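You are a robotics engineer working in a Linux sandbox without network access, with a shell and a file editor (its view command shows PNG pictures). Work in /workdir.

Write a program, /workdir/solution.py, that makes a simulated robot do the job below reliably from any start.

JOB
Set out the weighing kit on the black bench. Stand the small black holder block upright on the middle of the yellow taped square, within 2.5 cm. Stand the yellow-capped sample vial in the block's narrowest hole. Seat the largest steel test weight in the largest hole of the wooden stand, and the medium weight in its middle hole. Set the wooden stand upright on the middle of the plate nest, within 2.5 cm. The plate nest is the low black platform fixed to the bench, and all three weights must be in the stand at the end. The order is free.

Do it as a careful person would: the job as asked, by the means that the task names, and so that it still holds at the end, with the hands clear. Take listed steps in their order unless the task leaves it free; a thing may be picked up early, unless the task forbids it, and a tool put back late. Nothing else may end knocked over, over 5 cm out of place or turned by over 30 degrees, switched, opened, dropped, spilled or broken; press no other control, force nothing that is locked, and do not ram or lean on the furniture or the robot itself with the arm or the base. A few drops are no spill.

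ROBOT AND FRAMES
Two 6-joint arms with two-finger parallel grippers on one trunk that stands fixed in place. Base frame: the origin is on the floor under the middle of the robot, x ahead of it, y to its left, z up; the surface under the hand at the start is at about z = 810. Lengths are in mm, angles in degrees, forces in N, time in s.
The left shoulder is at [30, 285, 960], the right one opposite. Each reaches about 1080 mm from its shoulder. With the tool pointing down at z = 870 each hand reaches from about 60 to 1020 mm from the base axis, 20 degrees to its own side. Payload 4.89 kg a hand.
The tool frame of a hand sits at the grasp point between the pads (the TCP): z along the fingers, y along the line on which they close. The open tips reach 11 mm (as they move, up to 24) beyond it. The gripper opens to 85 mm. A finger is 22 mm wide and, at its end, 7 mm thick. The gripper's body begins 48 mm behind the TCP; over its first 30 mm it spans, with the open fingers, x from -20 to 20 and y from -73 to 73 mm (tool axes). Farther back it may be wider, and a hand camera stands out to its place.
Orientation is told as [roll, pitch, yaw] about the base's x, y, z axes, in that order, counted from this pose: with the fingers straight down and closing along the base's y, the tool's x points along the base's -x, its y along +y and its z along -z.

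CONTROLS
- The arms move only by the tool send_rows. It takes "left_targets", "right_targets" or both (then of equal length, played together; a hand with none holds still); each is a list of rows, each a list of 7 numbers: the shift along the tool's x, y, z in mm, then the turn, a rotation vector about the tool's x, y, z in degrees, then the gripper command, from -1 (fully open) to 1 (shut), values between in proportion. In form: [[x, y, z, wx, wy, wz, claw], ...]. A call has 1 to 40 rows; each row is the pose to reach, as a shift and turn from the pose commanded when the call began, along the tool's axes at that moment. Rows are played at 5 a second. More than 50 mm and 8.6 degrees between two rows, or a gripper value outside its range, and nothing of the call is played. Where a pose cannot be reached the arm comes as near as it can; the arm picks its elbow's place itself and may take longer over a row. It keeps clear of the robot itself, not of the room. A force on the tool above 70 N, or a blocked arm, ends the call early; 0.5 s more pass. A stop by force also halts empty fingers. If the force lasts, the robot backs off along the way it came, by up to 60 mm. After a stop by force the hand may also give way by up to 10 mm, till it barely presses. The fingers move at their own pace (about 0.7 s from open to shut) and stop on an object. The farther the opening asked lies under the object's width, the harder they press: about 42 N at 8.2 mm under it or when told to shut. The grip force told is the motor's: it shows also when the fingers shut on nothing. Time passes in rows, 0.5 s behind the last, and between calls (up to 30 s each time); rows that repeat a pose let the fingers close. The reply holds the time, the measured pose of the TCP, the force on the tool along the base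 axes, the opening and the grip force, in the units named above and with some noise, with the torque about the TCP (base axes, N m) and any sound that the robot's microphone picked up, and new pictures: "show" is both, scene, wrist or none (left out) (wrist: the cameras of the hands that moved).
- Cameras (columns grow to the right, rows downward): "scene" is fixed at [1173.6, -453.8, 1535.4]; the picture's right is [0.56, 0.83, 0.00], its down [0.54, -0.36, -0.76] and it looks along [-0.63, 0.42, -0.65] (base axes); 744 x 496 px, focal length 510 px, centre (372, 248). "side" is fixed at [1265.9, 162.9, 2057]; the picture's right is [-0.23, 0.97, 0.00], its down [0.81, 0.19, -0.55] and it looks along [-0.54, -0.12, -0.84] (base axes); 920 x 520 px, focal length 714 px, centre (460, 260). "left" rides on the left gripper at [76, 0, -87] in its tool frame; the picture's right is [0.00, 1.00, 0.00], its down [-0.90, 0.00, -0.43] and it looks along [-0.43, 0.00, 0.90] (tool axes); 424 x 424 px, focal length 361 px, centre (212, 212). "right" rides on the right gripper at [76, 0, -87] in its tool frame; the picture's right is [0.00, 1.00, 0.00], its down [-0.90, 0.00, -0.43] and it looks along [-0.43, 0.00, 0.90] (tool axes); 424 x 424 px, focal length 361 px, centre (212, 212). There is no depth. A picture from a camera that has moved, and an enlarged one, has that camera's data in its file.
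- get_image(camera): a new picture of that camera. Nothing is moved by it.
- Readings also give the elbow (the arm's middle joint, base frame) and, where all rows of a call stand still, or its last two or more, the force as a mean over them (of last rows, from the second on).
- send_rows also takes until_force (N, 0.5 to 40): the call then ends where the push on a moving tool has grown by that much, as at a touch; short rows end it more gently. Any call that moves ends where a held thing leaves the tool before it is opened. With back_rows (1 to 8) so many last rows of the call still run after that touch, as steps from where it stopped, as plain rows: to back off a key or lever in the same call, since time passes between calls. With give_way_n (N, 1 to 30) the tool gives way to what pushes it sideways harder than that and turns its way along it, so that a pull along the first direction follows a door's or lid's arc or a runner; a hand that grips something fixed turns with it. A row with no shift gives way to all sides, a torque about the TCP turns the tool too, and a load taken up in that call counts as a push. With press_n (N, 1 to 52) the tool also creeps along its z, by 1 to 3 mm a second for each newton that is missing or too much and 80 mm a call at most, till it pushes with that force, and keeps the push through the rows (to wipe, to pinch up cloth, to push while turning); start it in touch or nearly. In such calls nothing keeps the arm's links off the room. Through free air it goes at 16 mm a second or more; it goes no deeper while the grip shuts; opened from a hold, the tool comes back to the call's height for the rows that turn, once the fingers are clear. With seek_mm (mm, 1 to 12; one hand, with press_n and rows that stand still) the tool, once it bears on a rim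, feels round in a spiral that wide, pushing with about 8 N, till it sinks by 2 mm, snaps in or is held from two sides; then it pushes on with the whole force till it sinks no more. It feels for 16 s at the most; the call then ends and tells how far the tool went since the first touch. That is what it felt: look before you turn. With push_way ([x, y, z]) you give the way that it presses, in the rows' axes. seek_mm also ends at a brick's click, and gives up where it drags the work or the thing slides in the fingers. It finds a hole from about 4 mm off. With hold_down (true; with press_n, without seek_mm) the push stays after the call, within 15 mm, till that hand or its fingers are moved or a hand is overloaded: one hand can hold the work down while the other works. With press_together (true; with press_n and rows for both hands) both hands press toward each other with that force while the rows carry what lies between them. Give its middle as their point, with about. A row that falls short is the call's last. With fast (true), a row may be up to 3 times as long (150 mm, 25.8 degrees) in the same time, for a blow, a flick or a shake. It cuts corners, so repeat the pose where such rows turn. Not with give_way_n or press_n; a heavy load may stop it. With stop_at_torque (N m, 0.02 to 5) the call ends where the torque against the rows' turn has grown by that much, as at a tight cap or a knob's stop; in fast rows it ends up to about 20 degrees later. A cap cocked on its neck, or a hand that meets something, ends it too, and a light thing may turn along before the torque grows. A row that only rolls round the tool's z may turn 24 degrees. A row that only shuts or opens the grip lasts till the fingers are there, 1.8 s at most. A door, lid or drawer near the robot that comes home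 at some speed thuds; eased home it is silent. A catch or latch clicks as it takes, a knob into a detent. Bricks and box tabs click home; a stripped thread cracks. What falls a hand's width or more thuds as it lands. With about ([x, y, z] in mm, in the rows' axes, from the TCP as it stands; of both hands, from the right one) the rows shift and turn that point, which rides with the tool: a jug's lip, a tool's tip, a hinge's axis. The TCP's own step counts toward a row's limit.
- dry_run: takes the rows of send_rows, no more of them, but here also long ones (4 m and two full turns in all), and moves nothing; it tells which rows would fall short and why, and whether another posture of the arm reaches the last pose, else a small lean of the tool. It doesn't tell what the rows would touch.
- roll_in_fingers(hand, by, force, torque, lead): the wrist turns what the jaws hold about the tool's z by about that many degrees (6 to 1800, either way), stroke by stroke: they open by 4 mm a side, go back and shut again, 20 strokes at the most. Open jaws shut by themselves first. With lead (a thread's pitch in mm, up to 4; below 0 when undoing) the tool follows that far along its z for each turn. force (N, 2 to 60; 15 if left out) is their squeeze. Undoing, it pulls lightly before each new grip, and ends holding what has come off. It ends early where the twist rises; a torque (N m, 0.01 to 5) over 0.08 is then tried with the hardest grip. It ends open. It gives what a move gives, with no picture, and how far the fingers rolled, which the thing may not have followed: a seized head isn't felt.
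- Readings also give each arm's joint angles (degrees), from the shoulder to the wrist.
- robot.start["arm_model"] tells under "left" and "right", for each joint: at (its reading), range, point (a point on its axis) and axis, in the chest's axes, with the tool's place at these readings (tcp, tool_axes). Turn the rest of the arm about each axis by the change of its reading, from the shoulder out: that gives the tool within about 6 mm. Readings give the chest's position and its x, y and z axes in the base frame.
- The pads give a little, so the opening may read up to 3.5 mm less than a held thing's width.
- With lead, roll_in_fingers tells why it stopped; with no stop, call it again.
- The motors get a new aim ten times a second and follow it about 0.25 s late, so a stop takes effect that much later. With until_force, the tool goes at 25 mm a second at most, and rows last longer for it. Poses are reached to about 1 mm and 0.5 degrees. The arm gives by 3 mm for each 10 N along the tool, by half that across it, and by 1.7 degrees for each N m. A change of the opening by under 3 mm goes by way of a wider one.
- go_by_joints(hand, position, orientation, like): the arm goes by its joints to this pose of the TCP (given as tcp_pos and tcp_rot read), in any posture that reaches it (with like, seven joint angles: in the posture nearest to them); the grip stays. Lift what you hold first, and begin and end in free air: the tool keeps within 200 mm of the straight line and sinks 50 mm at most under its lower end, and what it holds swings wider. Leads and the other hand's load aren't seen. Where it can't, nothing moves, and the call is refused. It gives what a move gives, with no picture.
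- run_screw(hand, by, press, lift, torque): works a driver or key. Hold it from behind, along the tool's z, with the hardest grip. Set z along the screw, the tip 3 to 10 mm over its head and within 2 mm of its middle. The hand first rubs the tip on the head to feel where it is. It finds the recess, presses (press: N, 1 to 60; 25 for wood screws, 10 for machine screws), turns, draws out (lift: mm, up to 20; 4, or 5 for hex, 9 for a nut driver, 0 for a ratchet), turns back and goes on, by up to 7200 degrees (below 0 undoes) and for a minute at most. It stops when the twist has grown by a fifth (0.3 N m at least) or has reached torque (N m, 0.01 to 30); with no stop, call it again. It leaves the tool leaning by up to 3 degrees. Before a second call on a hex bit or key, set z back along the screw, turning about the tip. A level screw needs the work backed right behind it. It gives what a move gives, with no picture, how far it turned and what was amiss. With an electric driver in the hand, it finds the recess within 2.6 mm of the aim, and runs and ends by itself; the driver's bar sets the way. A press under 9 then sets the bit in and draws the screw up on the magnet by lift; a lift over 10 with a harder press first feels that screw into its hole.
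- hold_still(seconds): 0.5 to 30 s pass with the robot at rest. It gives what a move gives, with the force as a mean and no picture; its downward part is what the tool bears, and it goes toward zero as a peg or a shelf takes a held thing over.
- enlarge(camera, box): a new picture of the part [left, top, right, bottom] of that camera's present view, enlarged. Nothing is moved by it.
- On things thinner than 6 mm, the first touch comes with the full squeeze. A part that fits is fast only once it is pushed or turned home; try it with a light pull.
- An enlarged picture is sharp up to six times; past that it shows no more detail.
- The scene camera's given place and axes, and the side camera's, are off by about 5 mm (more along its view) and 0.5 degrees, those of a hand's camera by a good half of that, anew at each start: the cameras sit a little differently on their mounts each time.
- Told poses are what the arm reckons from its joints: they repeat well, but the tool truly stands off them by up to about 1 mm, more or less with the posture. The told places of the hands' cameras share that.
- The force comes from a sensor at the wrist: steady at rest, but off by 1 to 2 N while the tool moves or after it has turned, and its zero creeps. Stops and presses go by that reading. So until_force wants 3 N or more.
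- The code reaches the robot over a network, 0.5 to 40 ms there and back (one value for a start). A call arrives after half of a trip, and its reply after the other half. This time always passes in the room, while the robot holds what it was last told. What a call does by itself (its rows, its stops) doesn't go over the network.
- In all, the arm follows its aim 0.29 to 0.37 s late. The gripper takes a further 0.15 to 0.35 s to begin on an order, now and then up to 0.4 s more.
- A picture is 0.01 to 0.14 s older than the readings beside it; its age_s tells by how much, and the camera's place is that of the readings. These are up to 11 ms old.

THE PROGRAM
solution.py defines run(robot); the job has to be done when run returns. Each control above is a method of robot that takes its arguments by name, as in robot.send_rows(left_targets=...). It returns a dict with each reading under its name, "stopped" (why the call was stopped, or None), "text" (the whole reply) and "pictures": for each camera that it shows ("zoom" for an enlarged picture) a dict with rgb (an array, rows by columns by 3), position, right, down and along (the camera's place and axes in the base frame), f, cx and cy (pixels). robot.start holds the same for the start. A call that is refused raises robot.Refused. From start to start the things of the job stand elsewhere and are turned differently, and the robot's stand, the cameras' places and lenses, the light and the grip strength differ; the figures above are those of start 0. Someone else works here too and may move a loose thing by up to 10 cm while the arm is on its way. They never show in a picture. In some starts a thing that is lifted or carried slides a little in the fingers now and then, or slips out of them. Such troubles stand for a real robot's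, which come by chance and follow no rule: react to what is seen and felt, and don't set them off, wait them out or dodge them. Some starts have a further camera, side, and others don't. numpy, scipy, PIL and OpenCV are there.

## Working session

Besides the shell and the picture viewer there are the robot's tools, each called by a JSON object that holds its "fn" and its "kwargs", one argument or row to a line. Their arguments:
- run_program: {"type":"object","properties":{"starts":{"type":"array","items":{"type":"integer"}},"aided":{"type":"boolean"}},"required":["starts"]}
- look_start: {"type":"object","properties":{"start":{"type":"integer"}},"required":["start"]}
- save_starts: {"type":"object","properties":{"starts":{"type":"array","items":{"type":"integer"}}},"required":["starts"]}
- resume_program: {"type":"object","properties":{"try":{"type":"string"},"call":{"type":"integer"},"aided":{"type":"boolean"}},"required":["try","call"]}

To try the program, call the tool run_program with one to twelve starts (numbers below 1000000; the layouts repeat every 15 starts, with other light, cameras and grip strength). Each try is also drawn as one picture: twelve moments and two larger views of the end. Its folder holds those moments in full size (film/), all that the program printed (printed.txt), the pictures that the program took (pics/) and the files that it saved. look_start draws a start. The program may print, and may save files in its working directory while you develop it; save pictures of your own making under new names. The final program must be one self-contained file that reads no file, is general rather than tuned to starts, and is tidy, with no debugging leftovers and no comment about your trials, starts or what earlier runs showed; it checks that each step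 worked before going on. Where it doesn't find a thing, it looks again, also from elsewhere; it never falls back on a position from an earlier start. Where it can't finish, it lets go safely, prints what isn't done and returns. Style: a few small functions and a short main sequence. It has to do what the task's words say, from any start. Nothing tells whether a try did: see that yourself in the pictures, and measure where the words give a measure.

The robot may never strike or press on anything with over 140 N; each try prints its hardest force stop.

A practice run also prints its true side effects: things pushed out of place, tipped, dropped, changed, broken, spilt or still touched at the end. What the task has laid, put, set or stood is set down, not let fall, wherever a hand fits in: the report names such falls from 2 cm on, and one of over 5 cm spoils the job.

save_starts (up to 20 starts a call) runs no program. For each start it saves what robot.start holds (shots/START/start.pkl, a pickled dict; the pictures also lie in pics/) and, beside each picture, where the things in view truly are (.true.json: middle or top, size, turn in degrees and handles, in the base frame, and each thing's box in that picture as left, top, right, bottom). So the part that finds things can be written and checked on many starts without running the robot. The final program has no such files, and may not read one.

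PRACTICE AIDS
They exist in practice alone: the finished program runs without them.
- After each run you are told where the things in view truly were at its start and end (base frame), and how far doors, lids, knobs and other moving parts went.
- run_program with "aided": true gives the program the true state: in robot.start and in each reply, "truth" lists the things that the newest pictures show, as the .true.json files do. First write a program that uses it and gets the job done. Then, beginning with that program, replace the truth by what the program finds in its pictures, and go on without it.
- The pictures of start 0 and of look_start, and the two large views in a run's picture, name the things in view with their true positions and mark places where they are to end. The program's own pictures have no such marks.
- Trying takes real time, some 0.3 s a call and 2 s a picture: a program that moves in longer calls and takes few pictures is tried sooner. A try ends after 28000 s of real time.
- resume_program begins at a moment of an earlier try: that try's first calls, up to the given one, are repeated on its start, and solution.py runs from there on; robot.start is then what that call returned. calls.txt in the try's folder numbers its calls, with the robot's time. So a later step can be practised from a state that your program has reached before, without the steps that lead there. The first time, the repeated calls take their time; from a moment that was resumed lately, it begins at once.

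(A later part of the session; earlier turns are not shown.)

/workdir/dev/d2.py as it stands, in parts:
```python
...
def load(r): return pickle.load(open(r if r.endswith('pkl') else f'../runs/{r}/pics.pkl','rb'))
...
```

```bash
cd /workdir; cp dev/main.py solution.py; python -c "import solution"; cat dev/wrap.py; cat dev/drop.py; cat dev/odd2.sh dev/log.sh dev/lg.sh; df -h . | tail -1; nproc
```

```text
# ======== development logging
import pickle, traceback
np.set_printoptions(precision=1, suppress=True, linewidth=200)
NAMES = {'largest weight': 'hundred gram test weight', 'medium weight': 'fifty gram test weight', 'small weight': 'twenty gram test weight', 'wooden stand': 'test weight stand',
         'holder block': 'vial holder block', 'sample vial': 'sample vial', 'taped square': 'yellow taped square', 'plate nest': 'plate nest'}
class Spy:
    def __init__(s, robot): s.r, s.T, s.pics, s.n, s.t = robot, {}, [], 0, 0; s.see(robot.start)
    def see(s, r):
        s.t = r.get('time_s', s.t)
        for t in r.get('truth') or []:
            if t['name'] == 'sample vial' and t['foot_top_z'] == [813, 859] and t['yaw'] in (-71, -102, -104): continue
            s.T[t['name']] = t
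    def true(s, thing):
        t = s.T.get(NAMES.get(thing.name))
        return np.r_[t.get('centre', t.get('top'))[:2], t.get('foot_top_z', [810])[0], t['yaw'], t.get('tilt', 0)] if t else ''
    def __getattr__(s, name):
        a = getattr(s.r, name)
        if name in ('start', 'Refused'): return a
        def call(**k):
            r = a(**k); s.n += 1; s.see(r); assert s.n < 1400
            if r.get('stopped'): say('   stop:', r['stopped'][:100])
            if 'thud' in r.get('text', ''): say('   THUD')
            return r
        return call
def say(*a): print(f'[{SPY.n} {SPY.t:.0f}s]', *a)
def after(cls, name, report):
    f = getattr(cls, name)
    def g(self, *a, **k):
        r = f(self, *a, **k); report(self, r, *a, **k); return r
    setattr(cls, name, g)
def keep(arm, v, *a):
    SPY.pics.append(dict(v.picture, tag=a[1].name if a else 'full', guess=a[2].copy() if a else None, err=arm.mount_error, cast=v.cast, opening=float(arm.read('opening')), T=dict(SPY.T), pose=arm.pose, arm=arm.side, n=SPY.n))
after(Arm, 'view', keep); after(Arm, 'close_up', keep)
after(Job, 'examine', lambda j, r, c, t, g: say(f'     pic {len(SPY.pics)-1} {t.name} {r[0]:.2f}', r[1]))
after(Job, 'spot', lambda j, r, t, *a: say('  spot', t.name, j.places[t] if r else 'NO', 'true', SPY.true(t)) if r or t in j.places else 0)
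after(Job, 'plan', lambda j, r, t: say('PLAN', t.name, r[0].side, attached(j.places[t], r[1]), r[1]))
after(Job, 'calibrate', lambda j, r, a: say('CAL', a.side, r, a.mount_error))
after(Job, 'lower', lambda j, r, t, p, *a: say('LOWERED', t.name, 'off', (j.arm.pose - p)[:3], 'open', j.arm.read('opening'), j.arm.read('grasp_force'), 'F', j.arm.read('wrist_force'), 'true', SPY.true(t)))
after(Job, 'enter', lambda j, r, t, p, w: say('ENTER', t.name, j.arm.side, ((r - p)[:3] @ turn(p[3]))[:2], 'yaw', p[3:], 'base yaw', round(j.places[t.base][3])))
after(Arm, 'grip', lambda a, r, o: say('  grip', o, a.read('opening'), a.pose) if o < 85 else 0)
_travel = Arm.travel
def travel(a, goal, boxes):
    try: _travel(a, goal, boxes)
    except Trouble: say('TRAVEL', a.side, a.pose, goal, a.read('joint angles'), [l for l in a.reply['text'].split(chr(10)) if 'reach' in l]); raise
Arm.travel = travel
_run = run
def run(robot):
    global SPY
    SPY = Spy(robot)
    try: _run(SPY)
    except Exception: print('CRASH', traceback.format_exc())
    finally:
        pickle.dump(SPY.pics, open('pics.pkl', 'wb')); print(' ' * 3000, end='')

# ======== recovery test: opens the fingers at some moment of a carry, twice for each thing
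DROPPED = []; DUE = [None, None]
_take = Job.take
def take(j, t, g, w):
    rng = np.random.default_rng(int(abs(j.arm.pose[0]) * 1000 + SPY.n))
    DUE[:] = (t, rng.integers(6, 26)) if DROPPED.count(t) < (3 if t in (STAND, BLOCK) else 2) else (None, None)
    _take(j, t, g, w)
Job.take = take
_send = Arm.send
def send(a, moves, **k):
    t, due = DUE
    if t and not k and a.asked < t.size[1] and np.abs(moves).max() > 0 and len(moves) > 3:
        if due < len(moves):
            moves = moves[:due + 4]; rows = np.c_[moves, np.full(len(moves), 1 - 2 * a.asked / OPEN)]
            a.asked = a.read('opening') + 6; rows[due:, 6] = 1 - 2 * a.asked / OPEN
            a.reply = a.robot.send_rows(**{f'{a.side}_targets': rows.tolist()})
            DROPPED.append(t); DUE[0] = None; a.reply['stopped'] = 'test drop'
            a.robot.hold_still(seconds=1); say('DROP', t.name, a.pose, 'true', SPY.true(t))
            return
        DUE[1] -= len(moves)
    _send(a, moves, **k)
Arm.send = send
sh /workdir/dev/odd.sh $1 170 | grep -v "TRAVEL\|^stopped in\|^test drop\|was not lifted\|PLAN\|ENTER" | sed 's/DROP \([a-z]*\) \[[^]]*\] true/DROP \1/; s/ open .* F \[[^]]*\]//; s/\. / /g' | awk '{k=$0; sub(/^\[[0-9]+ [0-9]+s\]/,"",k); if (k!=p) print; p=k}'
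# brief log of a run
grep -v "  pic \|  grip \|CAL\|stop: stopped in row .*force on the tool changed" /workdir/runs/$1/printed.txt | tr -s ' ' | sed 's/ weight//; s/wooden //; s/holder //; s/sample //; s/\[ /[/g; s/ \]/]/g; s/; the commanded.*//' | cut -c1-${2:-150}
# lg.sh RUN FROM TO
grep -v "force on the tool changed" /workdir/runs/$1/printed.txt | tr -s ' ' | sed 's/ weight//; s/wooden //; s/holder //; s/sample //; s/\[ /[/g; s/ \]/]/g; s/\. / /g; s/; the commanded.*//' | awk -v a=$2 -v b=$3 '{n=substr($1,2)+0; if (n==0) n=p; p=n; if (n>=a && n<=b) print}' | cut -c1-120
/dev/vda        252G  7.6G   74G  10% /
2
```

{"fn": "run_program", "kwargs": {
  "starts": [100,101,102,103,104,105,106,107,108,109,110,111]
}}

```text
start 100: the program ran to its end; ended at 343 s after 241 calls; force stops 0; side effects: none; picture: runs/023_start100/film.png
truly, at the start (base frame, mm): vial holder block middle [777.0, -94.0, 836.0], turned -124.0 degrees; yellow taped square top [492.0, -10.0, 810.0], turned -90.0 degrees; sample vial middle [383.0, -202.0, 833.0], turned 130.0 degrees; holder block narrow hole top [795.0, -91.0, 835.0], turned -124.0 degrees; hundred gram test weight middle [329.0, -183.0, 829.0], turned -166.0 degrees; 100 gram hole of the stand top [285.0, 67.0, 816.0], turned -90.0 degrees; fifty gram test weight middle [240.0, 158.0, 825.0], turned 0.0 degrees; 50 gram hole of the stand top [285.0, 32.0, 816.0], turned -90.0 degrees; test weight stand middle [285.0, 35.0, 818.0], turned -90.0 degrees; plate nest top [735.0, 153.0, 839.0], turned -90.0 degrees; front clamp jaw middle [830.0, 163.0, 925.0], slid to -1.1 (shut -1.0, open 3.0); glass vial middle [851.0, 163.0, 962.0], turned -60.0 degrees; microplate lid middle [421.0,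 140.0, 823.0], turned -90.0 degrees; sample vial middle [464.0, 320.0, 836.0], turned -71.0 degrees; microplate middle [421.0, 140.0, 817.0], turned -90.0 degrees; rear clamp jaw middle [873.0, 163.0, 925.0], slid to -1.1 (shut -1.0, open 3.0)
truly, at the end (base frame, mm): vial holder block middle [493.0, -10.0, 836.0], turned -135.0 degrees; yellow taped square top [492.0, -10.0, 810.0], turned -90.0 degrees; sample vial middle [511.0, -10.0, 858.0], turned 125.0 degrees; holder block narrow hole top [512.0, -10.0, 835.0], turned -135.0 degrees; hundred gram test weight middle [737.0, 185.0, 864.0], turned -77.0 degrees; 100 gram hole of the stand top [737.0, 184.0, 845.0], turned -90.0 degrees; fifty gram test weight middle [738.0, 148.0, 860.0], turned 83.0 degrees; 50 gram hole of the stand top [737.0, 149.0, 845.0], turned -90.0 degrees; test weight stand middle [737.0, 152.0, 847.0], turned -90.0 degrees; plate nest top [735.0, 153.0, 839.0], turned -90.0 degrees
truly, parts that move: front clamp jaw slides from -1 (shut) to 3 (open) mm: -1.1 at the start, -1.1 to -1.1 on the way, -1.1 at the end; rear clamp jaw slides from -1 (shut) to 3 (open) mm: -1.1 at the start, -1.1 to -1.1 on the way, -1.1 at the end; emergency stop slides from 0 (shut) to 6 (open) mm: 0 at the start, 0 to 0 on the way, 0 at the end
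The weighing kit is set out.

start 101: the program ran to its end; ended at 311 s after 224 calls; force stops 0; side effects: none; picture: runs/023_start101/film.png
truly, at the start (base frame, mm): vial holder block middle [885.0, -48.0, 836.0], turned -92.0 degrees; yellow taped square top [492.0, 40.0, 810.0], turned -90.0 degrees; sample vial middle [366.0, 95.0, 833.0], turned 23.0 degrees; holder block narrow hole top [899.0, -36.0, 835.0], turned -92.0 degrees; hundred gram test weight middle [468.0, -36.0, 829.0], turned -4.0 degrees; 100 gram hole of the stand top [251.0, 104.0, 816.0], turned -90.0 degrees; fifty gram test weight middle [272.0, 196.0, 825.0], turned -172.0 degrees; 50 gram hole of the stand top [251.0, 69.0, 816.0], turned -90.0 degrees; test weight stand middle [251.0, 72.0, 818.0], turned -90.0 degrees; plate nest top [735.0, 203.0, 839.0], turned -90.0 degrees; emergency stop middle [731.0, 515.0, 899.0], slid to 0.0 (shut 0.0, open 6.0); clamp valve middle [655.0, 518.0, 862.0], turned to 0.0 degrees (shut 0.0, open 90.0); glass vial middle [851.0, 213.0, 962.0], turned -60.0 degrees; air pump switch middle [655.0, 578.0, 862.0], turned to 0.0 degrees (shut 0.0, open 90.0); front clamp jaw middle [830.0, 213.0, 925.0], slid to -1.1 (shut -1.0, open 3.0); rear clamp jaw middle [873.0, 213.0, 925.0], slid to -1.1 (shut -1.0, open 3.0)
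truly, at the end (base frame, mm): vial holder block middle [492.0, 40.0, 836.0], turned -135.0 degrees; yellow taped square top [492.0, 40.0, 810.0], turned -90.0 degrees; sample vial middle [511.0, 39.0, 858.0], turned 24.0 degrees; holder block narrow hole top [511.0, 40.0, 835.0], turned -135.0 degrees; hundred gram test weight middle [738.0, 235.0, 864.0], turned 11.0 degrees; 100 gram hole of the stand top [737.0, 235.0, 845.0], turned -91.0 degrees; fifty gram test weight middle [737.0, 200.0, 860.0], turned -129.0 degrees; 50 gram hole of the stand top [737.0, 200.0, 845.0], turned -91.0 degrees; test weight stand middle [737.0, 203.0, 847.0], turned -91.0 degrees; plate nest top [735.0, 203.0, 839.0], turned -90.0 degrees
truly, parts that move: emergency stop slides from 0 (shut) to 6 (open) mm: 0 at the start, 0 to 0 on the way, 0 at the end; clamp valve turns from 0 (shut) to 90 (open) degrees: 0 at the start, 0 to 0 on the way, 0 at the end; air pump switch turns from 0 (shut) to 90 (open) degrees: 0 at the start, 0 to 0 on the way, 0 at the end; front clamp jaw slides from -1 (shut) to 3 (open) mm: -1.1 at the start, -1.1 to -1.1 on the way, -1.1 at the end; rear clamp jaw slides from -1 (shut) to 3 (open) mm: -1.1 at the start, -1.1 to -1.1 on the way, -1.1 at the end
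The weighing kit is set out.

start 102: the program ran to its end; ended at 327 s after 231 calls; force stops 0; side effects: none; picture: runs/023_start102/film.png
truly, at the start (base frame, mm): vial holder block middle [901.0, -91.0, 836.0], turned -84.0 degrees; yellow taped square top [492.0, -60.0, 810.0], turned -90.0 degrees; sample vial middle [217.0, -226.0, 833.0], turned -24.0 degrees; holder block narrow hole top [913.0, -77.0, 835.0], turned -84.0 degrees; hundred gram test weight middle [422.0, -217.0, 829.0], turned 71.0 degrees; 100 gram hole of the stand top [228.0, -70.0, 816.0], turned -90.0 degrees; fifty gram test weight middle [240.0, -21.0, 825.0], turned -25.0 degrees; 50 gram hole of the stand top [228.0, -105.0, 816.0], turned -90.0 degrees; test weight stand middle [228.0, -102.0, 818.0], turned -90.0 degrees; plate nest top [735.0, 103.0, 839.0], turned -90.0 degrees; front clamp jaw middle [830.0, 113.0, 925.0], slid to -1.1 (shut -1.0, open 3.0); glass vial middle [851.0, 113.0, 962.0], turned -60.0 degrees; microplate lid middle [432.0, 90.0, 823.0], turned -90.0 degrees; microplate middle [432.0, 90.0, 817.0], turned -90.0 degrees; sample vial middle [475.0, 270.0, 836.0], turned -71.0 degrees; rear clamp jaw middle [873.0, 113.0, 925.0], slid to -1.1 (shut -1.0, open 3.0)
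truly, at the end (base frame, mm): vial holder block middle [495.0, -57.0, 836.0], turned -76.0 degrees; yellow taped square top [492.0, -60.0, 810.0], turned -90.0 degrees; sample vial middle [505.0, -41.0, 858.0], turned -26.0 degrees; holder block narrow hole top [505.0, -42.0, 835.0], turned -76.0 degrees; hundred gram test weight middle [738.0, 133.0, 864.0], turned 160.0 degrees; 100 gram hole of the stand top [738.0, 132.0, 845.0], turned -92.0 degrees; fifty gram test weight middle [737.0, 97.0, 860.0], turned -13.0 degrees; 50 gram hole of the stand top [737.0, 97.0, 845.0], turned -92.0 degrees; test weight stand middle [737.0, 100.0, 847.0], turned -92.0 degrees; plate nest top [735.0, 103.0, 839.0], turned -90.0 degrees
truly, parts that move: front clamp jaw slides from -1 (shut) to 3 (open) mm: -1.1 at the start, -1.1 to -1.1 on the way, -1.1 at the end; rear clamp jaw slides from -1 (shut) to 3 (open) mm: -1.1 at the start, -1.1 to -1.1 on the way, -1.1 at the end; emergency stop slides from 0 (shut) to 6 (open) mm: 0 at the start, 0 to 0 on the way, 0 at the end
The weighing kit is set out.

start 103: the program ran to its end; ended at 425 s after 284 calls; force stops 0; side effects: none; picture: runs/023_start103/film.png
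truly, at the start (base frame, mm): vial holder block middle [774.0, -102.0, 836.0], turned 114.0 degrees; yellow taped square top [492.0, -10.0, 810.0], turned -90.0 degrees; sample vial middle [603.0, -110.0, 833.0], turned -19.0 degrees; holder block narrow hole top [767.0, -119.0, 835.0], turned 114.0 degrees; hundred gram test weight middle [287.0, -32.0, 829.0], turned 162.0 degrees; 100 gram hole of the stand top [226.0, 87.0, 816.0], turned -90.0 degrees; fifty gram test weight middle [253.0, 190.0, 825.0], turned 62.0 degrees; 50 gram hole of the stand top [226.0, 52.0, 816.0], turned -90.0 degrees; test weight stand middle [226.0, 55.0, 818.0], turned -90.0 degrees; plate nest top [735.0, 153.0, 839.0], turned -90.0 degrees; sample vial middle [482.0, 320.0, 836.0], turned -71.0 degrees; sample vial middle [482.0, 360.0, 836.0], turned -102.0 degrees; vial rack middle [452.0, 310.0, 824.0], turned -90.0 degrees; sample vial middle [422.0, 360.0, 836.0], turned -104.0 degrees; microplate lid middle [439.0, 140.0, 823.0], turned -90.0 degrees; microplate middle [439.0, 140.0, 817.0], turned -90.0 degrees
truly, at the end (base frame, mm): vial holder block middle [494.0, -8.0, 836.0], turned 135.0 degrees; yellow taped square top [492.0, -10.0, 810.0], turned -90.0 degrees; sample vial middle [494.0, -26.0, 858.0], turned -17.0 degrees; holder block narrow hole top [494.0, -26.0, 835.0], turned 135.0 degrees; hundred gram test weight middle [737.0, 185.0, 864.0], turned 73.0 degrees; 100 gram hole of the stand top [737.0, 184.0, 845.0], turned -90.0 degrees; fifty gram test weight middle [738.0, 148.0, 860.0], turned 102.0 degrees; 50 gram hole of the stand top [737.0, 149.0, 845.0], turned -90.0 degrees; test weight stand middle [737.0, 152.0, 847.0], turned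 -90.0 degrees; plate nest top [735.0, 153.0, 839.0], turned -90.0 degrees
truly, parts that move: front clamp jaw slides from -1 (shut) to 3 (open) mm: -1.1 at the start, -1.1 to -1.1 on the way, -1.1 at the end; rear clamp jaw slides from -1 (shut) to 3 (open) mm: -1.1 at the start, -1.1 to -1.1 on the way, -1.1 at the end; emergency stop slides from 0 (shut) to 6 (open) mm: 0 at the start, 0 to 0 on the way, 0 at the end
stopped in row 14 (left hand): the held thing left the tool; the commanded pose is now the measured one
The weighing kit is set out.

start 104: the program ran to its end; ended at 357 s after 240 calls; force stops 0; side effects: none; picture: runs/023_start104/film.png
truly, at the start (base frame, mm): vial holder block middle [944.0, -38.0, 836.0], turned 82.0 degrees; yellow taped square top [492.0, -10.0, 810.0], turned -90.0 degrees; sample vial middle [584.0, -301.0, 833.0], turned -152.0 degrees; holder block narrow hole top [929.0, -49.0, 835.0], turned 82.0 degrees; hundred gram test weight middle [370.0, -180.0, 829.0], turned -163.0 degrees; 100 gram hole of the stand top [351.0, -10.0, 816.0], turned -90.0 degrees; fifty gram test weight middle [227.0, 155.0, 825.0], turned 125.0 degrees; 50 gram hole of the stand top [351.0, -45.0, 816.0], turned -90.0 degrees; test weight stand middle [351.0, -42.0, 818.0], turned -90.0 degrees; plate nest top [735.0, 153.0, 839.0], turned -90.0 degrees; microplate lid middle [372.0, 140.0, 823.0], turned -90.0 degrees; microplate middle [372.0, 140.0, 817.0], turned -90.0 degrees; sample vial middle [415.0, 320.0, 836.0], turned -71.0 degrees; front clamp jaw middle [830.0, 163.0, 925.0], slid to -1.1 (shut -1.0, open 3.0); glass vial middle [851.0, 163.0, 962.0], turned -60.0 degrees; vial rack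 middle [385.0, 310.0, 824.0], turned -90.0 degrees
truly, at the end (base frame, mm): vial holder block middle [495.0, -10.0, 836.0], turned 60.0 degrees; yellow taped square top [492.0, -10.0, 810.0], turned -90.0 degrees; sample vial middle [476.0, -14.0, 858.0], turned -151.0 degrees; holder block narrow hole top [477.0, -14.0, 835.0], turned 60.0 degrees; hundred gram test weight middle [738.0, 184.0, 864.0], turned -150.0 degrees; 100 gram hole of the stand top [737.0, 184.0, 845.0], turned -90.0 degrees; fifty gram test weight middle [736.0, 150.0, 860.0], turned -146.0 degrees; 50 gram hole of the stand top [737.0, 149.0, 845.0], turned -90.0 degrees; test weight stand middle [737.0, 152.0, 847.0], turned -90.0 degrees; plate nest top [735.0, 153.0, 839.0], turned -90.0 degrees
truly, parts that move: front clamp jaw slides from -1 (shut) to 3 (open) mm: -1.1 at the start, -1.1 to -1.1 on the way, -1.1 at the end; rear clamp jaw slides from -1 (shut) to 3 (open) mm: -1.1 at the start, -1.1 to -1.1 on the way, -1.1 at the end; emergency stop slides from 0 (shut) to 6 (open) mm: 0 at the start, 0 to 0 on the way, 0 at the end; balance calibrate key slides from 0 (shut) to 2 (open) mm: -0 at the start, -0 to -0 on the way, -0 at the end
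The weighing kit is set out.

start 105: the program ran to its end; ended at 320 s after 221 calls; force stops 0; side effects: none; picture: runs/023_start105/film.png
truly, at the start (base frame, mm): vial holder block middle [918.0, -108.0, 836.0], turned 175.0 degrees; yellow taped square top [492.0, -60.0, 810.0], turned -90.0 degrees; sample vial middle [503.0, -148.0, 833.0], turned -126.0 degrees; holder block narrow hole top [929.0, -123.0, 835.0], turned 175.0 degrees; hundred gram test weight middle [427.0, -66.0, 829.0], turned 64.0 degrees; 100 gram hole of the stand top [244.0, 50.0, 816.0], turned -90.0 degrees; fifty gram test weight middle [266.0, 254.0, 825.0], turned -52.0 degrees; 50 gram hole of the stand top [244.0, 15.0, 816.0], turned -90.0 degrees; test weight stand middle [244.0, 18.0, 818.0], turned -90.0 degrees; plate nest top [735.0, 103.0, 839.0], turned -90.0 degrees; sample vial middle [400.0, 270.0, 836.0], turned -71.0 degrees; sample vial middle [400.0, 310.0, 836.0], turned -102.0 degrees; microplate lid middle [357.0, 90.0, 823.0], turned -90.0 degrees; vial rack middle [370.0, 260.0, 824.0], turned -90.0 degrees; microplate middle [357.0, 90.0, 817.0], turned -90.0 degrees; front clamp jaw middle [830.0, 113.0, 925.0], slid to -1.1 (shut -1.0, open 3.0)
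truly, at the end (base frame, mm): vial holder block middle [492.0, -62.0, 836.0], turned 179.0 degrees; yellow taped square top [492.0, -60.0, 810.0], turned -90.0 degrees; sample vial middle [505.0, -76.0, 858.0], turned -124.0 degrees; holder block narrow hole top [505.0, -76.0, 835.0], turned 179.0 degrees; hundred gram test weight middle [738.0, 134.0, 864.0], turned -28.0 degrees; 100 gram hole of the stand top [737.0, 133.0, 845.0], turned -91.0 degrees; fifty gram test weight middle [736.0, 98.0, 860.0], turned 37.0 degrees; 50 gram hole of the stand top [736.0, 98.0, 845.0], turned -91.0 degrees; test weight stand middle [737.0, 101.0, 847.0], turned -91.0 degrees; plate nest top [735.0, 103.0, 839.0], turned -90.0 degrees
truly, parts that move: front clamp jaw slides from -1 (shut) to 3 (open) mm: -1.1 at the start, -1.1 to -1.1 on the way, -1.1 at the end; rear clamp jaw slides from -1 (shut) to 3 (open) mm: -1.1 at the start, -1.1 to -1.1 on the way, -1.1 at the end; emergency stop slides from 0 (shut) to 6 (open) mm: 0 at the start, 0 to 0 on the way, 0 at the end
The weighing kit is set out.

start 106: the program ran to its end; ended at 345 s after 237 calls; force stops 0; side effects: none; picture: runs/023_start106/film.png
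truly, at the start (base frame, mm): vial holder block middle [864.0, -151.0, 836.0], turned 40.0 degrees; yellow taped square top [492.0, -10.0, 810.0], turned -90.0 degrees; sample vial middle [499.0, -196.0, 833.0], turned -36.0 degrees; holder block narrow hole top [846.0, -149.0, 835.0], turned 40.0 degrees; hundred gram test weight middle [425.0, -70.0, 829.0], turned -21.0 degrees; 100 gram hole of the stand top [272.0, 24.0, 816.0], turned -90.0 degrees; fifty gram test weight middle [351.0, 152.0, 825.0], turned 88.0 degrees; 50 gram hole of the stand top [272.0, -11.0, 816.0], turned -90.0 degrees; test weight stand middle [272.0, -8.0, 818.0], turned -90.0 degrees; plate nest top [735.0, 153.0, 839.0], turned -90.0 degrees; glass vial middle [851.0, 163.0, 962.0], turned -60.0 degrees; front clamp jaw middle [830.0, 163.0, 925.0], slid to -1.1 (shut -1.0, open 3.0); sample vial middle [535.0, 291.0, 836.0], turned -71.0 degrees; microplate lid middle [492.0, 111.0, 823.0], turned -90.0 degrees; microplate middle [492.0, 111.0, 817.0], turned -90.0 degrees; vial rack middle [505.0, 281.0, 824.0], turned -90.0 degrees
truly, at the end (base frame, mm): vial holder block middle [491.0, -9.0, 836.0], turned 44.0 degrees; yellow taped square top [492.0, -10.0, 810.0], turned -90.0 degrees; sample vial middle [472.0, -8.0, 858.0], turned -35.0 degrees; holder block narrow hole top [473.0, -8.0, 835.0], turned 44.0 degrees; hundred gram test weight middle [737.0, 185.0, 864.0], turned 55.0 degrees; 100 gram hole of the stand top [738.0, 184.0, 845.0], turned -90.0 degrees; fifty gram test weight middle [738.0, 149.0, 860.0], turned 177.0 degrees; 50 gram hole of the stand top [738.0, 149.0, 845.0], turned -90.0 degrees; test weight stand middle [738.0, 152.0, 847.0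], turned -90.0 degrees; plate nest top [735.0, 153.0, 839.0], turned -90.0 degrees
truly, parts that move: front clamp jaw slides from -1 (shut) to 3 (open) mm: -1.1 at the start, -1.1 to -1.1 on the way, -1.1 at the end; rear clamp jaw slides from -1 (shut) to 3 (open) mm: -1.1 at the start, -1.1 to -1.1 on the way, -1.1 at the end; emergency stop slides from 0 (shut) to 6 (open) mm: 0 at the start, 0 to 0 on the way, 0 at the end
The weighing kit is set out.

start 107: the program ran to its end; ended at 307 s after 219 calls; force stops 0; side effects: none; picture: runs/023_start107/film.png
truly, at the start (base frame, mm): vial holder block middle [819.0, 8.0, 836.0], turned -56.0 degrees; yellow taped square top [492.0, 40.0, 810.0], turned -90.0 degrees; sample vial middle [284.0, -244.0, 833.0], turned 163.0 degrees; holder block narrow hole top [823.0, 26.0, 835.0], turned -56.0 degrees; hundred gram test weight middle [429.0, -1.0, 829.0], turned 160.0 degrees; 100 gram hole of the stand top [253.0, 97.0, 816.0], turned -90.0 degrees; fifty gram test weight middle [262.0, 246.0, 825.0], turned 141.0 degrees; 50 gram hole of the stand top [253.0, 62.0, 816.0], turned -90.0 degrees; test weight stand middle [253.0, 65.0, 818.0], turned -90.0 degrees; plate nest top [734.0, 204.0, 839.0], turned -90.0 degrees; sample vial middle [480.0, 370.0, 836.0], turned -71.0 degrees; sample vial middle [480.0, 410.0, 836.0], turned -102.0 degrees; vial rack middle [450.0, 360.0, 824.0], turned -90.0 degrees; sample vial middle [420.0, 410.0, 836.0], turned -104.0 degrees; clamp valve middle [655.0, 518.0, 862.0], turned to 0.0 degrees (shut 0.0, open 90.0); emergency stop middle [731.0, 515.0, 899.0], slid to 0.0 (shut 0.0, open 6.0)
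truly, at the end (base frame, mm): vial holder block middle [491.0, 40.0, 836.0], turned -45.0 degrees; yellow taped square top [492.0, 40.0, 810.0], turned -90.0 degrees; sample vial middle [492.0, 59.0, 858.0], turned 165.0 degrees; holder block narrow hole top [492.0, 58.0, 835.0], turned -45.0 degrees; hundred gram test weight middle [736.0, 235.0, 864.0], turned -126.0 degrees; 100 gram hole of the stand top [737.0, 235.0, 845.0], turned -91.0 degrees; fifty gram test weight middle [735.0, 200.0, 860.0], turned 170.0 degrees; 50 gram hole of the stand top [736.0, 200.0, 845.0], turned -91.0 degrees; test weight stand middle [736.0, 203.0, 847.0], turned -91.0 degrees; plate nest top [734.0, 204.0, 839.0], turned -90.0 degrees
truly, parts that move: clamp valve turns from 0 (shut) to 90 (open) degrees: 0 at the start, 0 to 0 on the way, 0 at the end; emergency stop slides from 0 (shut) to 6 (open) mm: 0 at the start, 0 to 0 on the way, 0 at the end; front clamp jaw slides from -1 (shut) to 3 (open) mm: -1.1 at the start, -1.1 to -1.1 on the way, -1.1 at the end; rear clamp jaw slides from -1 (shut) to 3 (open) mm: -1.1 at the start, -1.1 to -1.1 on the way, -1.1 at the end
The weighing kit is set out.

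start 108: the program ran to its end; ended at 355 s after 244 calls; force stops 0; side effects: none; picture: runs/023_start108/film.png
truly, at the start (base frame, mm): vial holder block middle [787.0, -50.0, 836.0], turned -167.0 degrees; yellow taped square top [492.0, 40.0, 810.0], turned -90.0 degrees; sample vial middle [452.0, -78.0, 833.0], turned -65.0 degrees; holder block narrow hole top [802.0, -60.0, 835.0], turned -167.0 degrees; hundred gram test weight middle [317.0, -164.0, 829.0], turned -162.0 degrees; 100 gram hole of the stand top [279.0, 19.0, 816.0], turned -90.0 degrees; fifty gram test weight middle [258.0, 205.0, 825.0], turned -62.0 degrees; 50 gram hole of the stand top [279.0, -16.0, 816.0], turned -90.0 degrees; test weight stand middle [279.0, -13.0, 818.0], turned -90.0 degrees; plate nest top [735.0, 203.0, 839.0], turned -90.0 degrees; glass vial middle [851.0, 213.0, 962.0], turned -60.0 degrees; front clamp jaw middle [830.0, 213.0, 925.0], slid to -1.1 (shut -1.0, open 3.0); rear clamp jaw middle [873.0, 213.0, 925.0], slid to -1.1 (shut -1.0, open 3.0); vial clamp module middle [858.0, 213.0, 875.0], turned -90.0 degrees; emergency stop middle [731.0, 515.0, 899.0], slid to 0.0 (shut 0.0, open 6.0); sample vial middle [451.0, 370.0, 836.0], turned -71.0 degrees
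truly, at the end (base frame, mm): vial holder block middle [493.0, 40.0, 836.0], turned -135.0 degrees; yellow taped square top [492.0, 40.0, 810.0], turned -90.0 degrees; sample vial middle [512.0, 39.0, 858.0], turned -63.0 degrees; holder block narrow hole top [512.0, 39.0, 835.0], turned -135.0 degrees; hundred gram test weight middle [736.0, 235.0, 864.0], turned -72.0 degrees; 100 gram hole of the stand top [736.0, 235.0, 845.0], turned -91.0 degrees; fifty gram test weight middle [735.0, 200.0, 860.0], turned 31.0 degrees; 50 gram hole of the stand top [736.0, 200.0, 845.0], turned -91.0 degrees; test weight stand middle [736.0, 203.0, 847.0], turned -91.0 degrees; plate nest top [735.0, 203.0, 839.0], turned -90.0 degrees
truly, parts that move: front clamp jaw slides from -1 (shut) to 3 (open) mm: -1.1 at the start, -1.1 to -1.1 on the way, -1.1 at the end; rear clamp jaw slides from -1 (shut) to 3 (open) mm: -1.1 at the start, -1.1 to -1.1 on the way, -1.1 at the end; emergency stop slides from 0 (shut) to 6 (open) mm: 0 at the start, 0 to 0 on the way, 0 at the end
the fingers did not get hold of the medium weight
The weighing kit is set out.

start 109: the program ran to its end; ended at 348 s after 236 calls; force stops 0; side effects: none; picture: runs/023_start109/film.png
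truly, at the start (base frame, mm): vial holder block middle [944.0, -114.0, 836.0], turned 139.0 degrees; yellow taped square top [492.0, 90.0, 810.0], turned -90.0 degrees; sample vial middle [448.0, -286.0, 833.0], turned -127.0 degrees; holder block narrow hole top [944.0, -133.0, 835.0], turned 139.0 degrees; hundred gram test weight middle [372.0, -2.0, 829.0], turned -79.0 degrees; 100 gram hole of the stand top [314.0, 117.0, 816.0], turned -90.0 degrees; fifty gram test weight middle [228.0, 175.0, 825.0], turned -32.0 degrees; 50 gram hole of the stand top [314.0, 82.0, 816.0], turned -90.0 degrees; test weight stand middle [314.0, 85.0, 818.0], turned -90.0 degrees; plate nest top [735.0, 253.0, 839.0], turned -90.0 degrees; microplate lid middle [412.0, 240.0, 823.0], turned -90.0 degrees; sample vial middle [455.0, 420.0, 836.0], turned -71.0 degrees; microplate middle [412.0, 240.0, 817.0], turned -90.0 degrees; vial rack middle [425.0, 410.0, 824.0], turned -90.0 degrees; sample vial middle [455.0, 460.0, 836.0], turned -102.0 degrees; sample vial middle [395.0, 460.0, 836.0], turned -104.0 degrees
truly, at the end (base frame, mm): vial holder block middle [493.0, 89.0, 836.0], turned 135.0 degrees; yellow taped square top [492.0, 90.0, 810.0], turned -90.0 degrees; sample vial middle [493.0, 70.0, 858.0], turned -125.0 degrees; holder block narrow hole top [493.0, 70.0, 835.0], turned 135.0 degrees; hundred gram test weight middle [735.0, 283.0, 864.0], turned 11.0 degrees; 100 gram hole of the stand top [735.0, 282.0, 845.0], turned -91.0 degrees; fifty gram test weight middle [735.0, 248.0, 860.0], turned -124.0 degrees; 50 gram hole of the stand top [735.0, 247.0, 845.0], turned -91.0 degrees; test weight stand middle [735.0, 250.0, 847.0], turned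 -91.0 degrees; plate nest top [735.0, 253.0, 839.0], turned -90.0 degrees
truly, parts that move: front clamp jaw slides from -1 (shut) to 3 (open) mm: -1.1 at the start, -1.1 to -1.1 on the way, -1.1 at the end; rear clamp jaw slides from -1 (shut) to 3 (open) mm: -1.1 at the start, -1.1 to -1.1 on the way, -1.1 at the end; emergency stop slides from 0 (shut) to 6 (open) mm: 0 at the start, 0 to 0 on the way, 0 at the end; balance calibrate key slides from 0 (shut) to 2 (open) mm: -0 at the start, -0 to -0 on the way, -0 at the end; balance tare key slides from 0 (shut) to 2 (open) mm: -0 at the start, -0 to -0 on the way, -0 at the end
the fingers did not get hold of the largest weight
The weighing kit is set out.

start 110: the program ran to its end; ended at 340 s after 224 calls; force stops 0; side effects: none; picture: runs/023_start110/film.png
truly, at the start (base frame, mm): vial holder block middle [1027.0, 44.0, 836.0], turned 147.0 degrees; yellow taped square top [492.0, 190.0, 810.0], turned -90.0 degrees; sample vial middle [498.0, -83.0, 833.0], turned -51.0 degrees; holder block narrow hole top [1030.0, 26.0, 835.0], turned 147.0 degrees; hundred gram test weight middle [497.0, -20.0, 829.0], turned -157.0 degrees; 100 gram hole of the stand top [368.0, 180.0, 816.0], turned -90.0 degrees; fifty gram test weight middle [329.0, 228.0, 825.0], turned -17.0 degrees; 50 gram hole of the stand top [368.0, 145.0, 816.0], turned -90.0 degrees; test weight stand middle [368.0, 148.0, 818.0], turned -90.0 degrees; plate nest top [735.0, 353.0, 839.0], turned -90.0 degrees; microplate lid middle [492.0, 314.0, 823.0], turned -90.0 degrees; microplate middle [492.0, 314.0, 817.0], turned -90.0 degrees; sample vial middle [535.0, 494.0, 836.0], turned -71.0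 degrees; vial rack middle [505.0, 484.0, 824.0], turned -90.0 degrees; sample vial middle [475.0, 534.0, 836.0], turned -104.0 degrees; sample vial middle [535.0, 534.0, 836.0], turned -102.0 degrees
truly, at the end (base frame, mm): vial holder block middle [494.0, 190.0, 836.0], turned 135.0 degrees; yellow taped square top [492.0, 190.0, 810.0], turned -90.0 degrees; sample vial middle [493.0, 171.0, 858.0], turned -53.0 degrees; holder block narrow hole top [493.0, 171.0, 835.0], turned 135.0 degrees; hundred gram test weight middle [738.0, 386.0, 864.0], turned 157.0 degrees; 100 gram hole of the stand top [737.0, 385.0, 845.0], turned -91.0 degrees; fifty gram test weight middle [737.0, 350.0, 860.0], turned -100.0 degrees; 50 gram hole of the stand top [737.0, 350.0, 845.0], turned -91.0 degrees; test weight stand middle [737.0, 353.0, 847.0], turned -91.0 degrees; plate nest top [735.0, 353.0, 839.0], turned -90.0 degrees
truly, parts that move: front clamp jaw slides from -1 (shut) to 3 (open) mm: -1.1 at the start, -1.1 to -1.1 on the way, -1.1 at the end; rear clamp jaw slides from -1 (shut) to 3 (open) mm: -1.1 at the start, -1.1 to -1.1 on the way, -1.1 at the end; emergency stop slides from 0 (shut) to 6 (open) mm: 0 at the start, 0 to 0 on the way, 0 at the end; balance calibrate key slides from 0 (shut) to 2 (open) mm: -0 at the start, -0 to -0 on the way, -0 at the end; balance tare key slides from 0 (shut) to 2 (open) mm: -0 at the start, -0 to -0 on the way, -0 at the end
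The weighing kit is set out.

start 111: the program ran to its end; ended at 340 s after 235 calls; force stops 0; side effects: none; picture: runs/023_start111/film.png
truly, at the start (base frame, mm): vial holder block middle [890.0, 58.0, 836.0], turned -5.0 degrees; yellow taped square top [492.0, 40.0, 810.0], turned -90.0 degrees; sample vial middle [446.0, -12.0, 833.0], turned 93.0 degrees; holder block narrow hole top [879.0, 72.0, 835.0], turned -5.0 degrees; hundred gram test weight middle [363.0, -173.0, 829.0], turned 95.0 degrees; 100 gram hole of the stand top [318.0, 18.0, 816.0], turned -90.0 degrees; fifty gram test weight middle [295.0, 173.0, 825.0], turned 134.0 degrees; 50 gram hole of the stand top [318.0, -17.0, 816.0], turned -90.0 degrees; test weight stand middle [318.0, -14.0, 818.0], turned -90.0 degrees; plate nest top [735.0, 203.0, 839.0], turned -90.0 degrees; glass vial middle [851.0, 213.0, 962.0], turned -60.0 degrees; front clamp jaw middle [830.0, 213.0, 925.0], slid to -1.1 (shut -1.0, open 3.0); sample vial middle [485.0, 370.0, 836.0], turned -71.0 degrees; rear clamp jaw middle [873.0, 213.0, 925.0], slid to -1.1 (shut -1.0, open 3.0); microplate lid middle [442.0, 190.0, 823.0], turned -90.0 degrees; microplate middle [442.0, 190.0, 817.0], turned -90.0 degrees
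truly, at the end (base frame, mm): vial holder block middle [493.0, 40.0, 836.0], turned -15.0 degrees; yellow taped square top [492.0, 40.0, 810.0], turned -90.0 degrees; sample vial middle [485.0, 56.0, 858.0], turned 94.0 degrees; holder block narrow hole top [485.0, 56.0, 835.0], turned -15.0 degrees; hundred gram test weight middle [735.0, 234.0, 864.0], turned -170.0 degrees; 100 gram hole of the stand top [734.0, 235.0, 845.0], turned -90.0 degrees; fifty gram test weight middle [734.0, 199.0, 860.0], turned 103.0 degrees; 50 gram hole of the stand top [734.0, 200.0, 845.0], turned -90.0 degrees; test weight stand middle [734.0, 203.0, 847.0], turned -90.0 degrees; plate nest top [735.0, 203.0, 839.0], turned -90.0 degrees
truly, parts that move: front clamp jaw slides from -1 (shut) to 3 (open) mm: -1.1 at the start, -1.1 to -1.1 on the way, -1.1 at the end; rear clamp jaw slides from -1 (shut) to 3 (open) mm: -1.1 at the start, -1.1 to -1.1 on the way, -1.1 at the end; emergency stop slides from 0 (shut) to 6 (open) mm: 0 at the start, 0 to 0 on the way, 0 at the end
the largest weight was not lifted
The weighing kit is set out.
```

```bash
cd /workdir; ls runs/023_start103 runs/023_start103/film; ls runs/023_start103/pics | wc -l; ls runs/023_start103/pics | tail -20; sed -n 1,5p runs/023_start103/calls.txt
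```

```text
runs/023_start103:
calls.txt
film
film.png
pics
printed.txt
solution.py

runs/023_start103/film:
00_0s.png
01_21s.png
02_43s.png
03_68s.png
04_93s.png
05_122s.png
06_143s.png
07_189s.png
08_241s.png
09_301s.png
10_352s.png
11_425s.png
278
312_zoom.json
312_zoom.png
313_right.json
313_right.png
314_zoom.json
314_zoom.png
315_right.json
315_right.png
317_right.json
317_right.png
318_zoom.json
318_zoom.png
319_right.json
319_right.png
320_zoom.json
320_zoom.png
321_right.json
321_right.png
322_zoom.json
322_zoom.png
1 3.4 s send_rows
2 7.8 s send_rows
3 7.8 s get_image
4 13.3 s send_rows
5 13.3 s get_image
```

View /workdir/runs/023_start103/film.png

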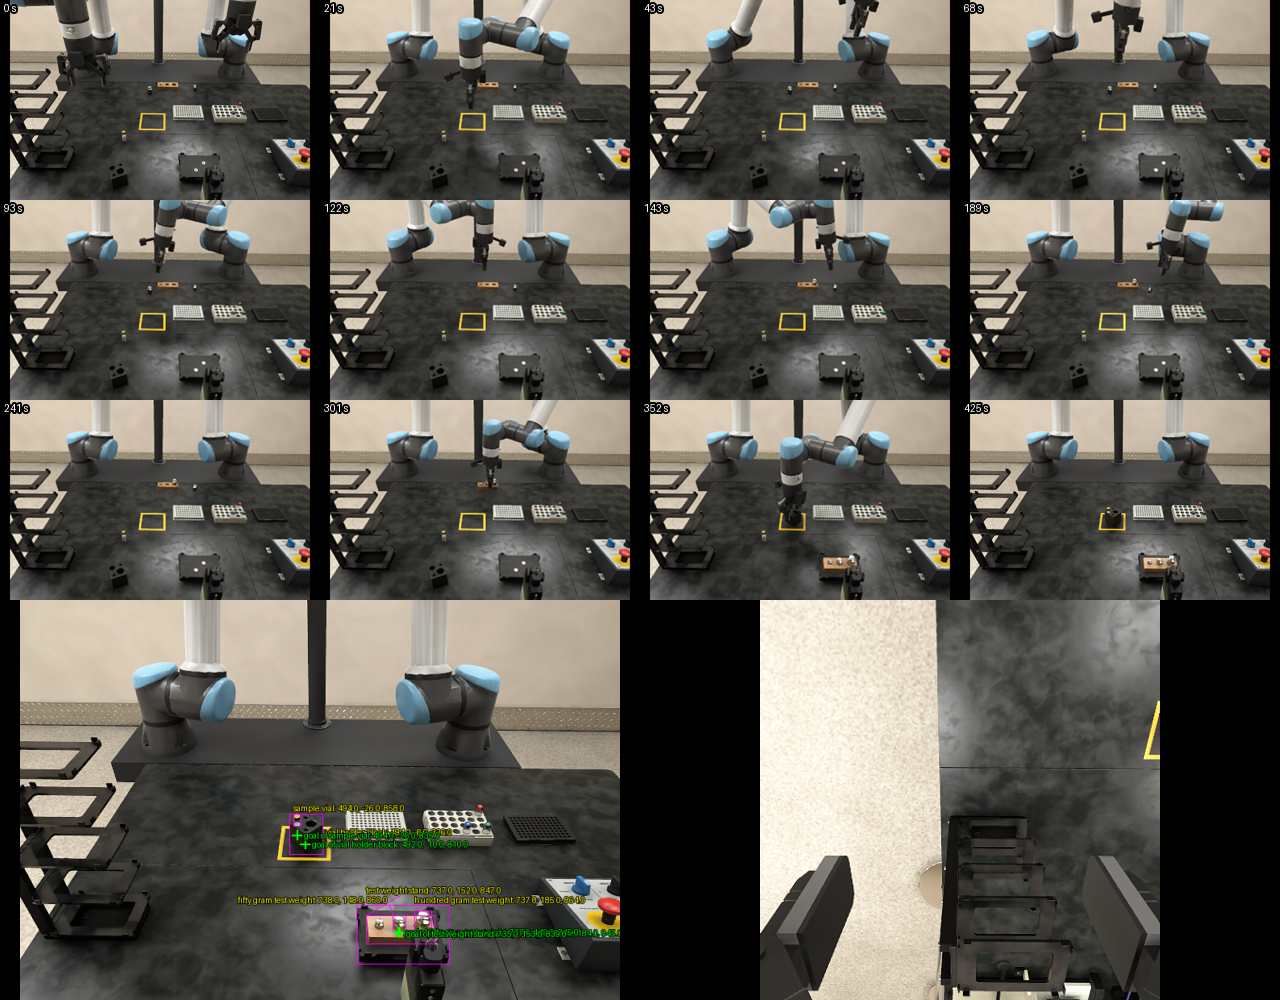

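```bash
cd /workdir; cat runs/023_start103/pics/322_zoom.json; echo; cat > dev/ends.py <<'E'
# ends.py NNN : last close-ups of stand and block in each try of a run
import sys, glob, json, re, numpy as np
from PIL import Image, ImageDraw
runs = sorted(glob.glob(f'/workdir/runs/{sys.argv[1]}_start*'), key=lambda r: int(r.split('start')[1]))
S = 210; cols = 6
sheet = Image.new('RGB', (S * cols, S * ((2 * len(runs) + cols - 1) // cols)))
for n, r in enumerate(runs):
    best = {}
    for f in sorted(glob.glob(r + '/pics/*_zoom.json'), key=lambda f: int(f.split('/')[-1].split('_')[0])):
        j = json.load(open(f)); im = Image.open(f[:-4] + 'png')
        p = np.array(j['position']); d = np.array(j['along']) + np.array(j['right']) * (im.width / 2 - j['cx']) / j['f'] + np.array(j['down']) * (im.height / 2 - j['cy']) / j['f']
        t = (845 - p[2]) / d[2]; q = p + t * d; span = im.width / j['f'] * t * np.linalg.norm(d)
        if abs(q[0] - 735) < 30 and span > 135: best[0] = im
        if abs(q[0] - 492) < 30 and 110 < span < 140: best[1] = im
    for k, im in best.items():
        i = 2 * n + k; im = im.convert('RGB').resize((S, S)); ImageDraw.Draw(im).text((3, 3), r.split('start')[1], fill='red'); sheet.paste(im, (S * (i % cols), S * (i // cols)))
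sheet.save('/workdir/dev/a.png')
E
python dev/ends.py 023
```

```text
{"position": [489.4, 14.8, 1057.8], "right": [0.9654, 0.2607, 0.0023], "down": [0.2509, -0.9311, 0.265], "along": [0.0712, -0.2553, -0.9643], "f": 962.2, "cx": 228.0, "cy": 280.0, "age_s": 0.019}
```

View /workdir/dev/a.png

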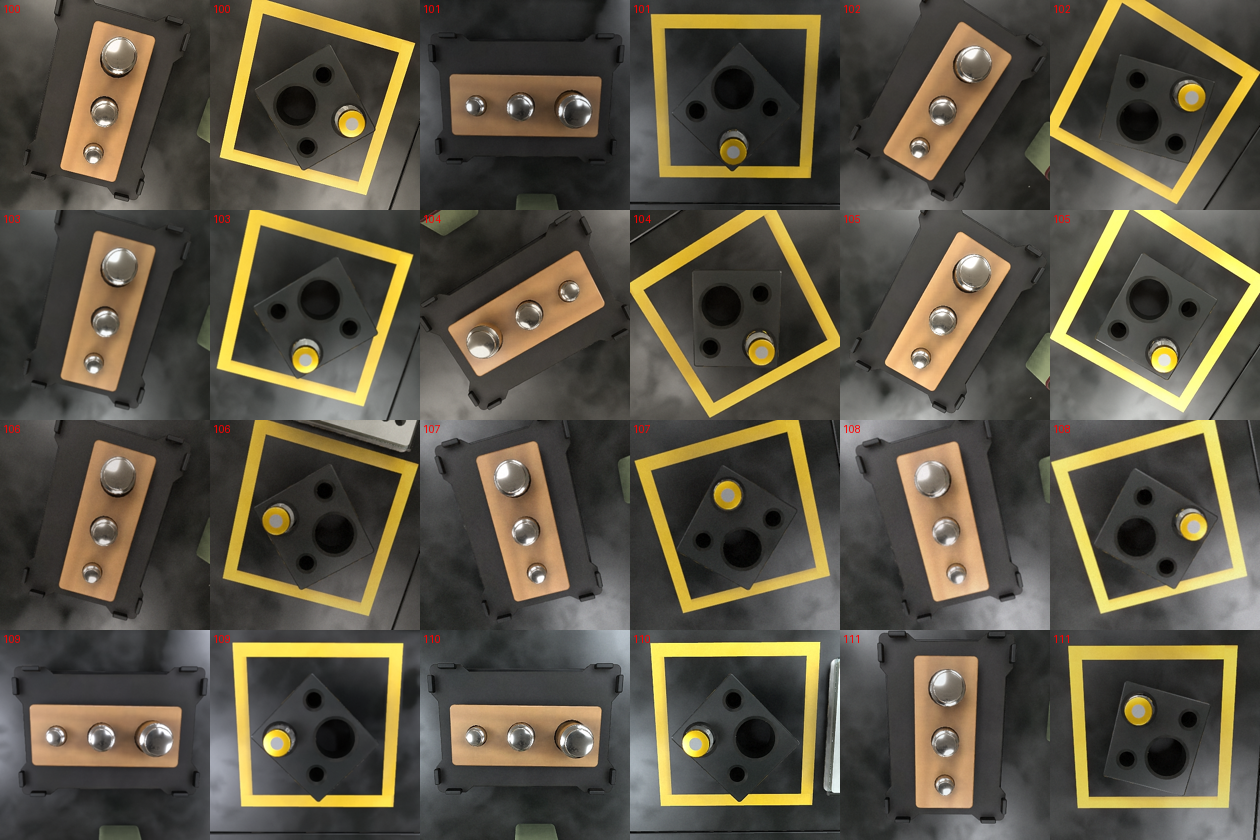

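```bash
cd /workdir; rm -rf runs/*/pics; cp dev/main.py dev/main_v3.py; cd dev; cat build.sh odd.sh; sh build.sh; wc -l ../solution.py
```

```text
cd /workdir/dev; cat main.py wrap.py $1 > ../solution.py; python3 -c "import sys; sys.path.insert(0,'..'); import solution"
# only the unusual lines of runs
for d in /workdir/runs/$1*; do echo "== $(basename $d)"; sh /workdir/dev/log.sh $(basename $d) ${2:-130} | grep -v "ENTER.*\[-\?0\. -\?0\.\] yaw\| spot [a-z ]* \[\|kit is set\|^ $" | grep -v "PLAN .* 0\.\]$" | awk '/LOWERED/{match($0,/off \[[^]]*\]/); split(substr($0,RSTART+5,RLENGTH-6),o," "); if (o[3]<2 && o[3]>-2 && o[1]*o[1]+o[2]*o[2]<2) next} {k=$0; sub(/^\[[0-9]+ [0-9]+s\]/,"",k); if (k!=p) print; p=k}' | sed 's/stop: stopped in row 3 .* it sank.*/SEEK/'; done
949 ../solution.py
```

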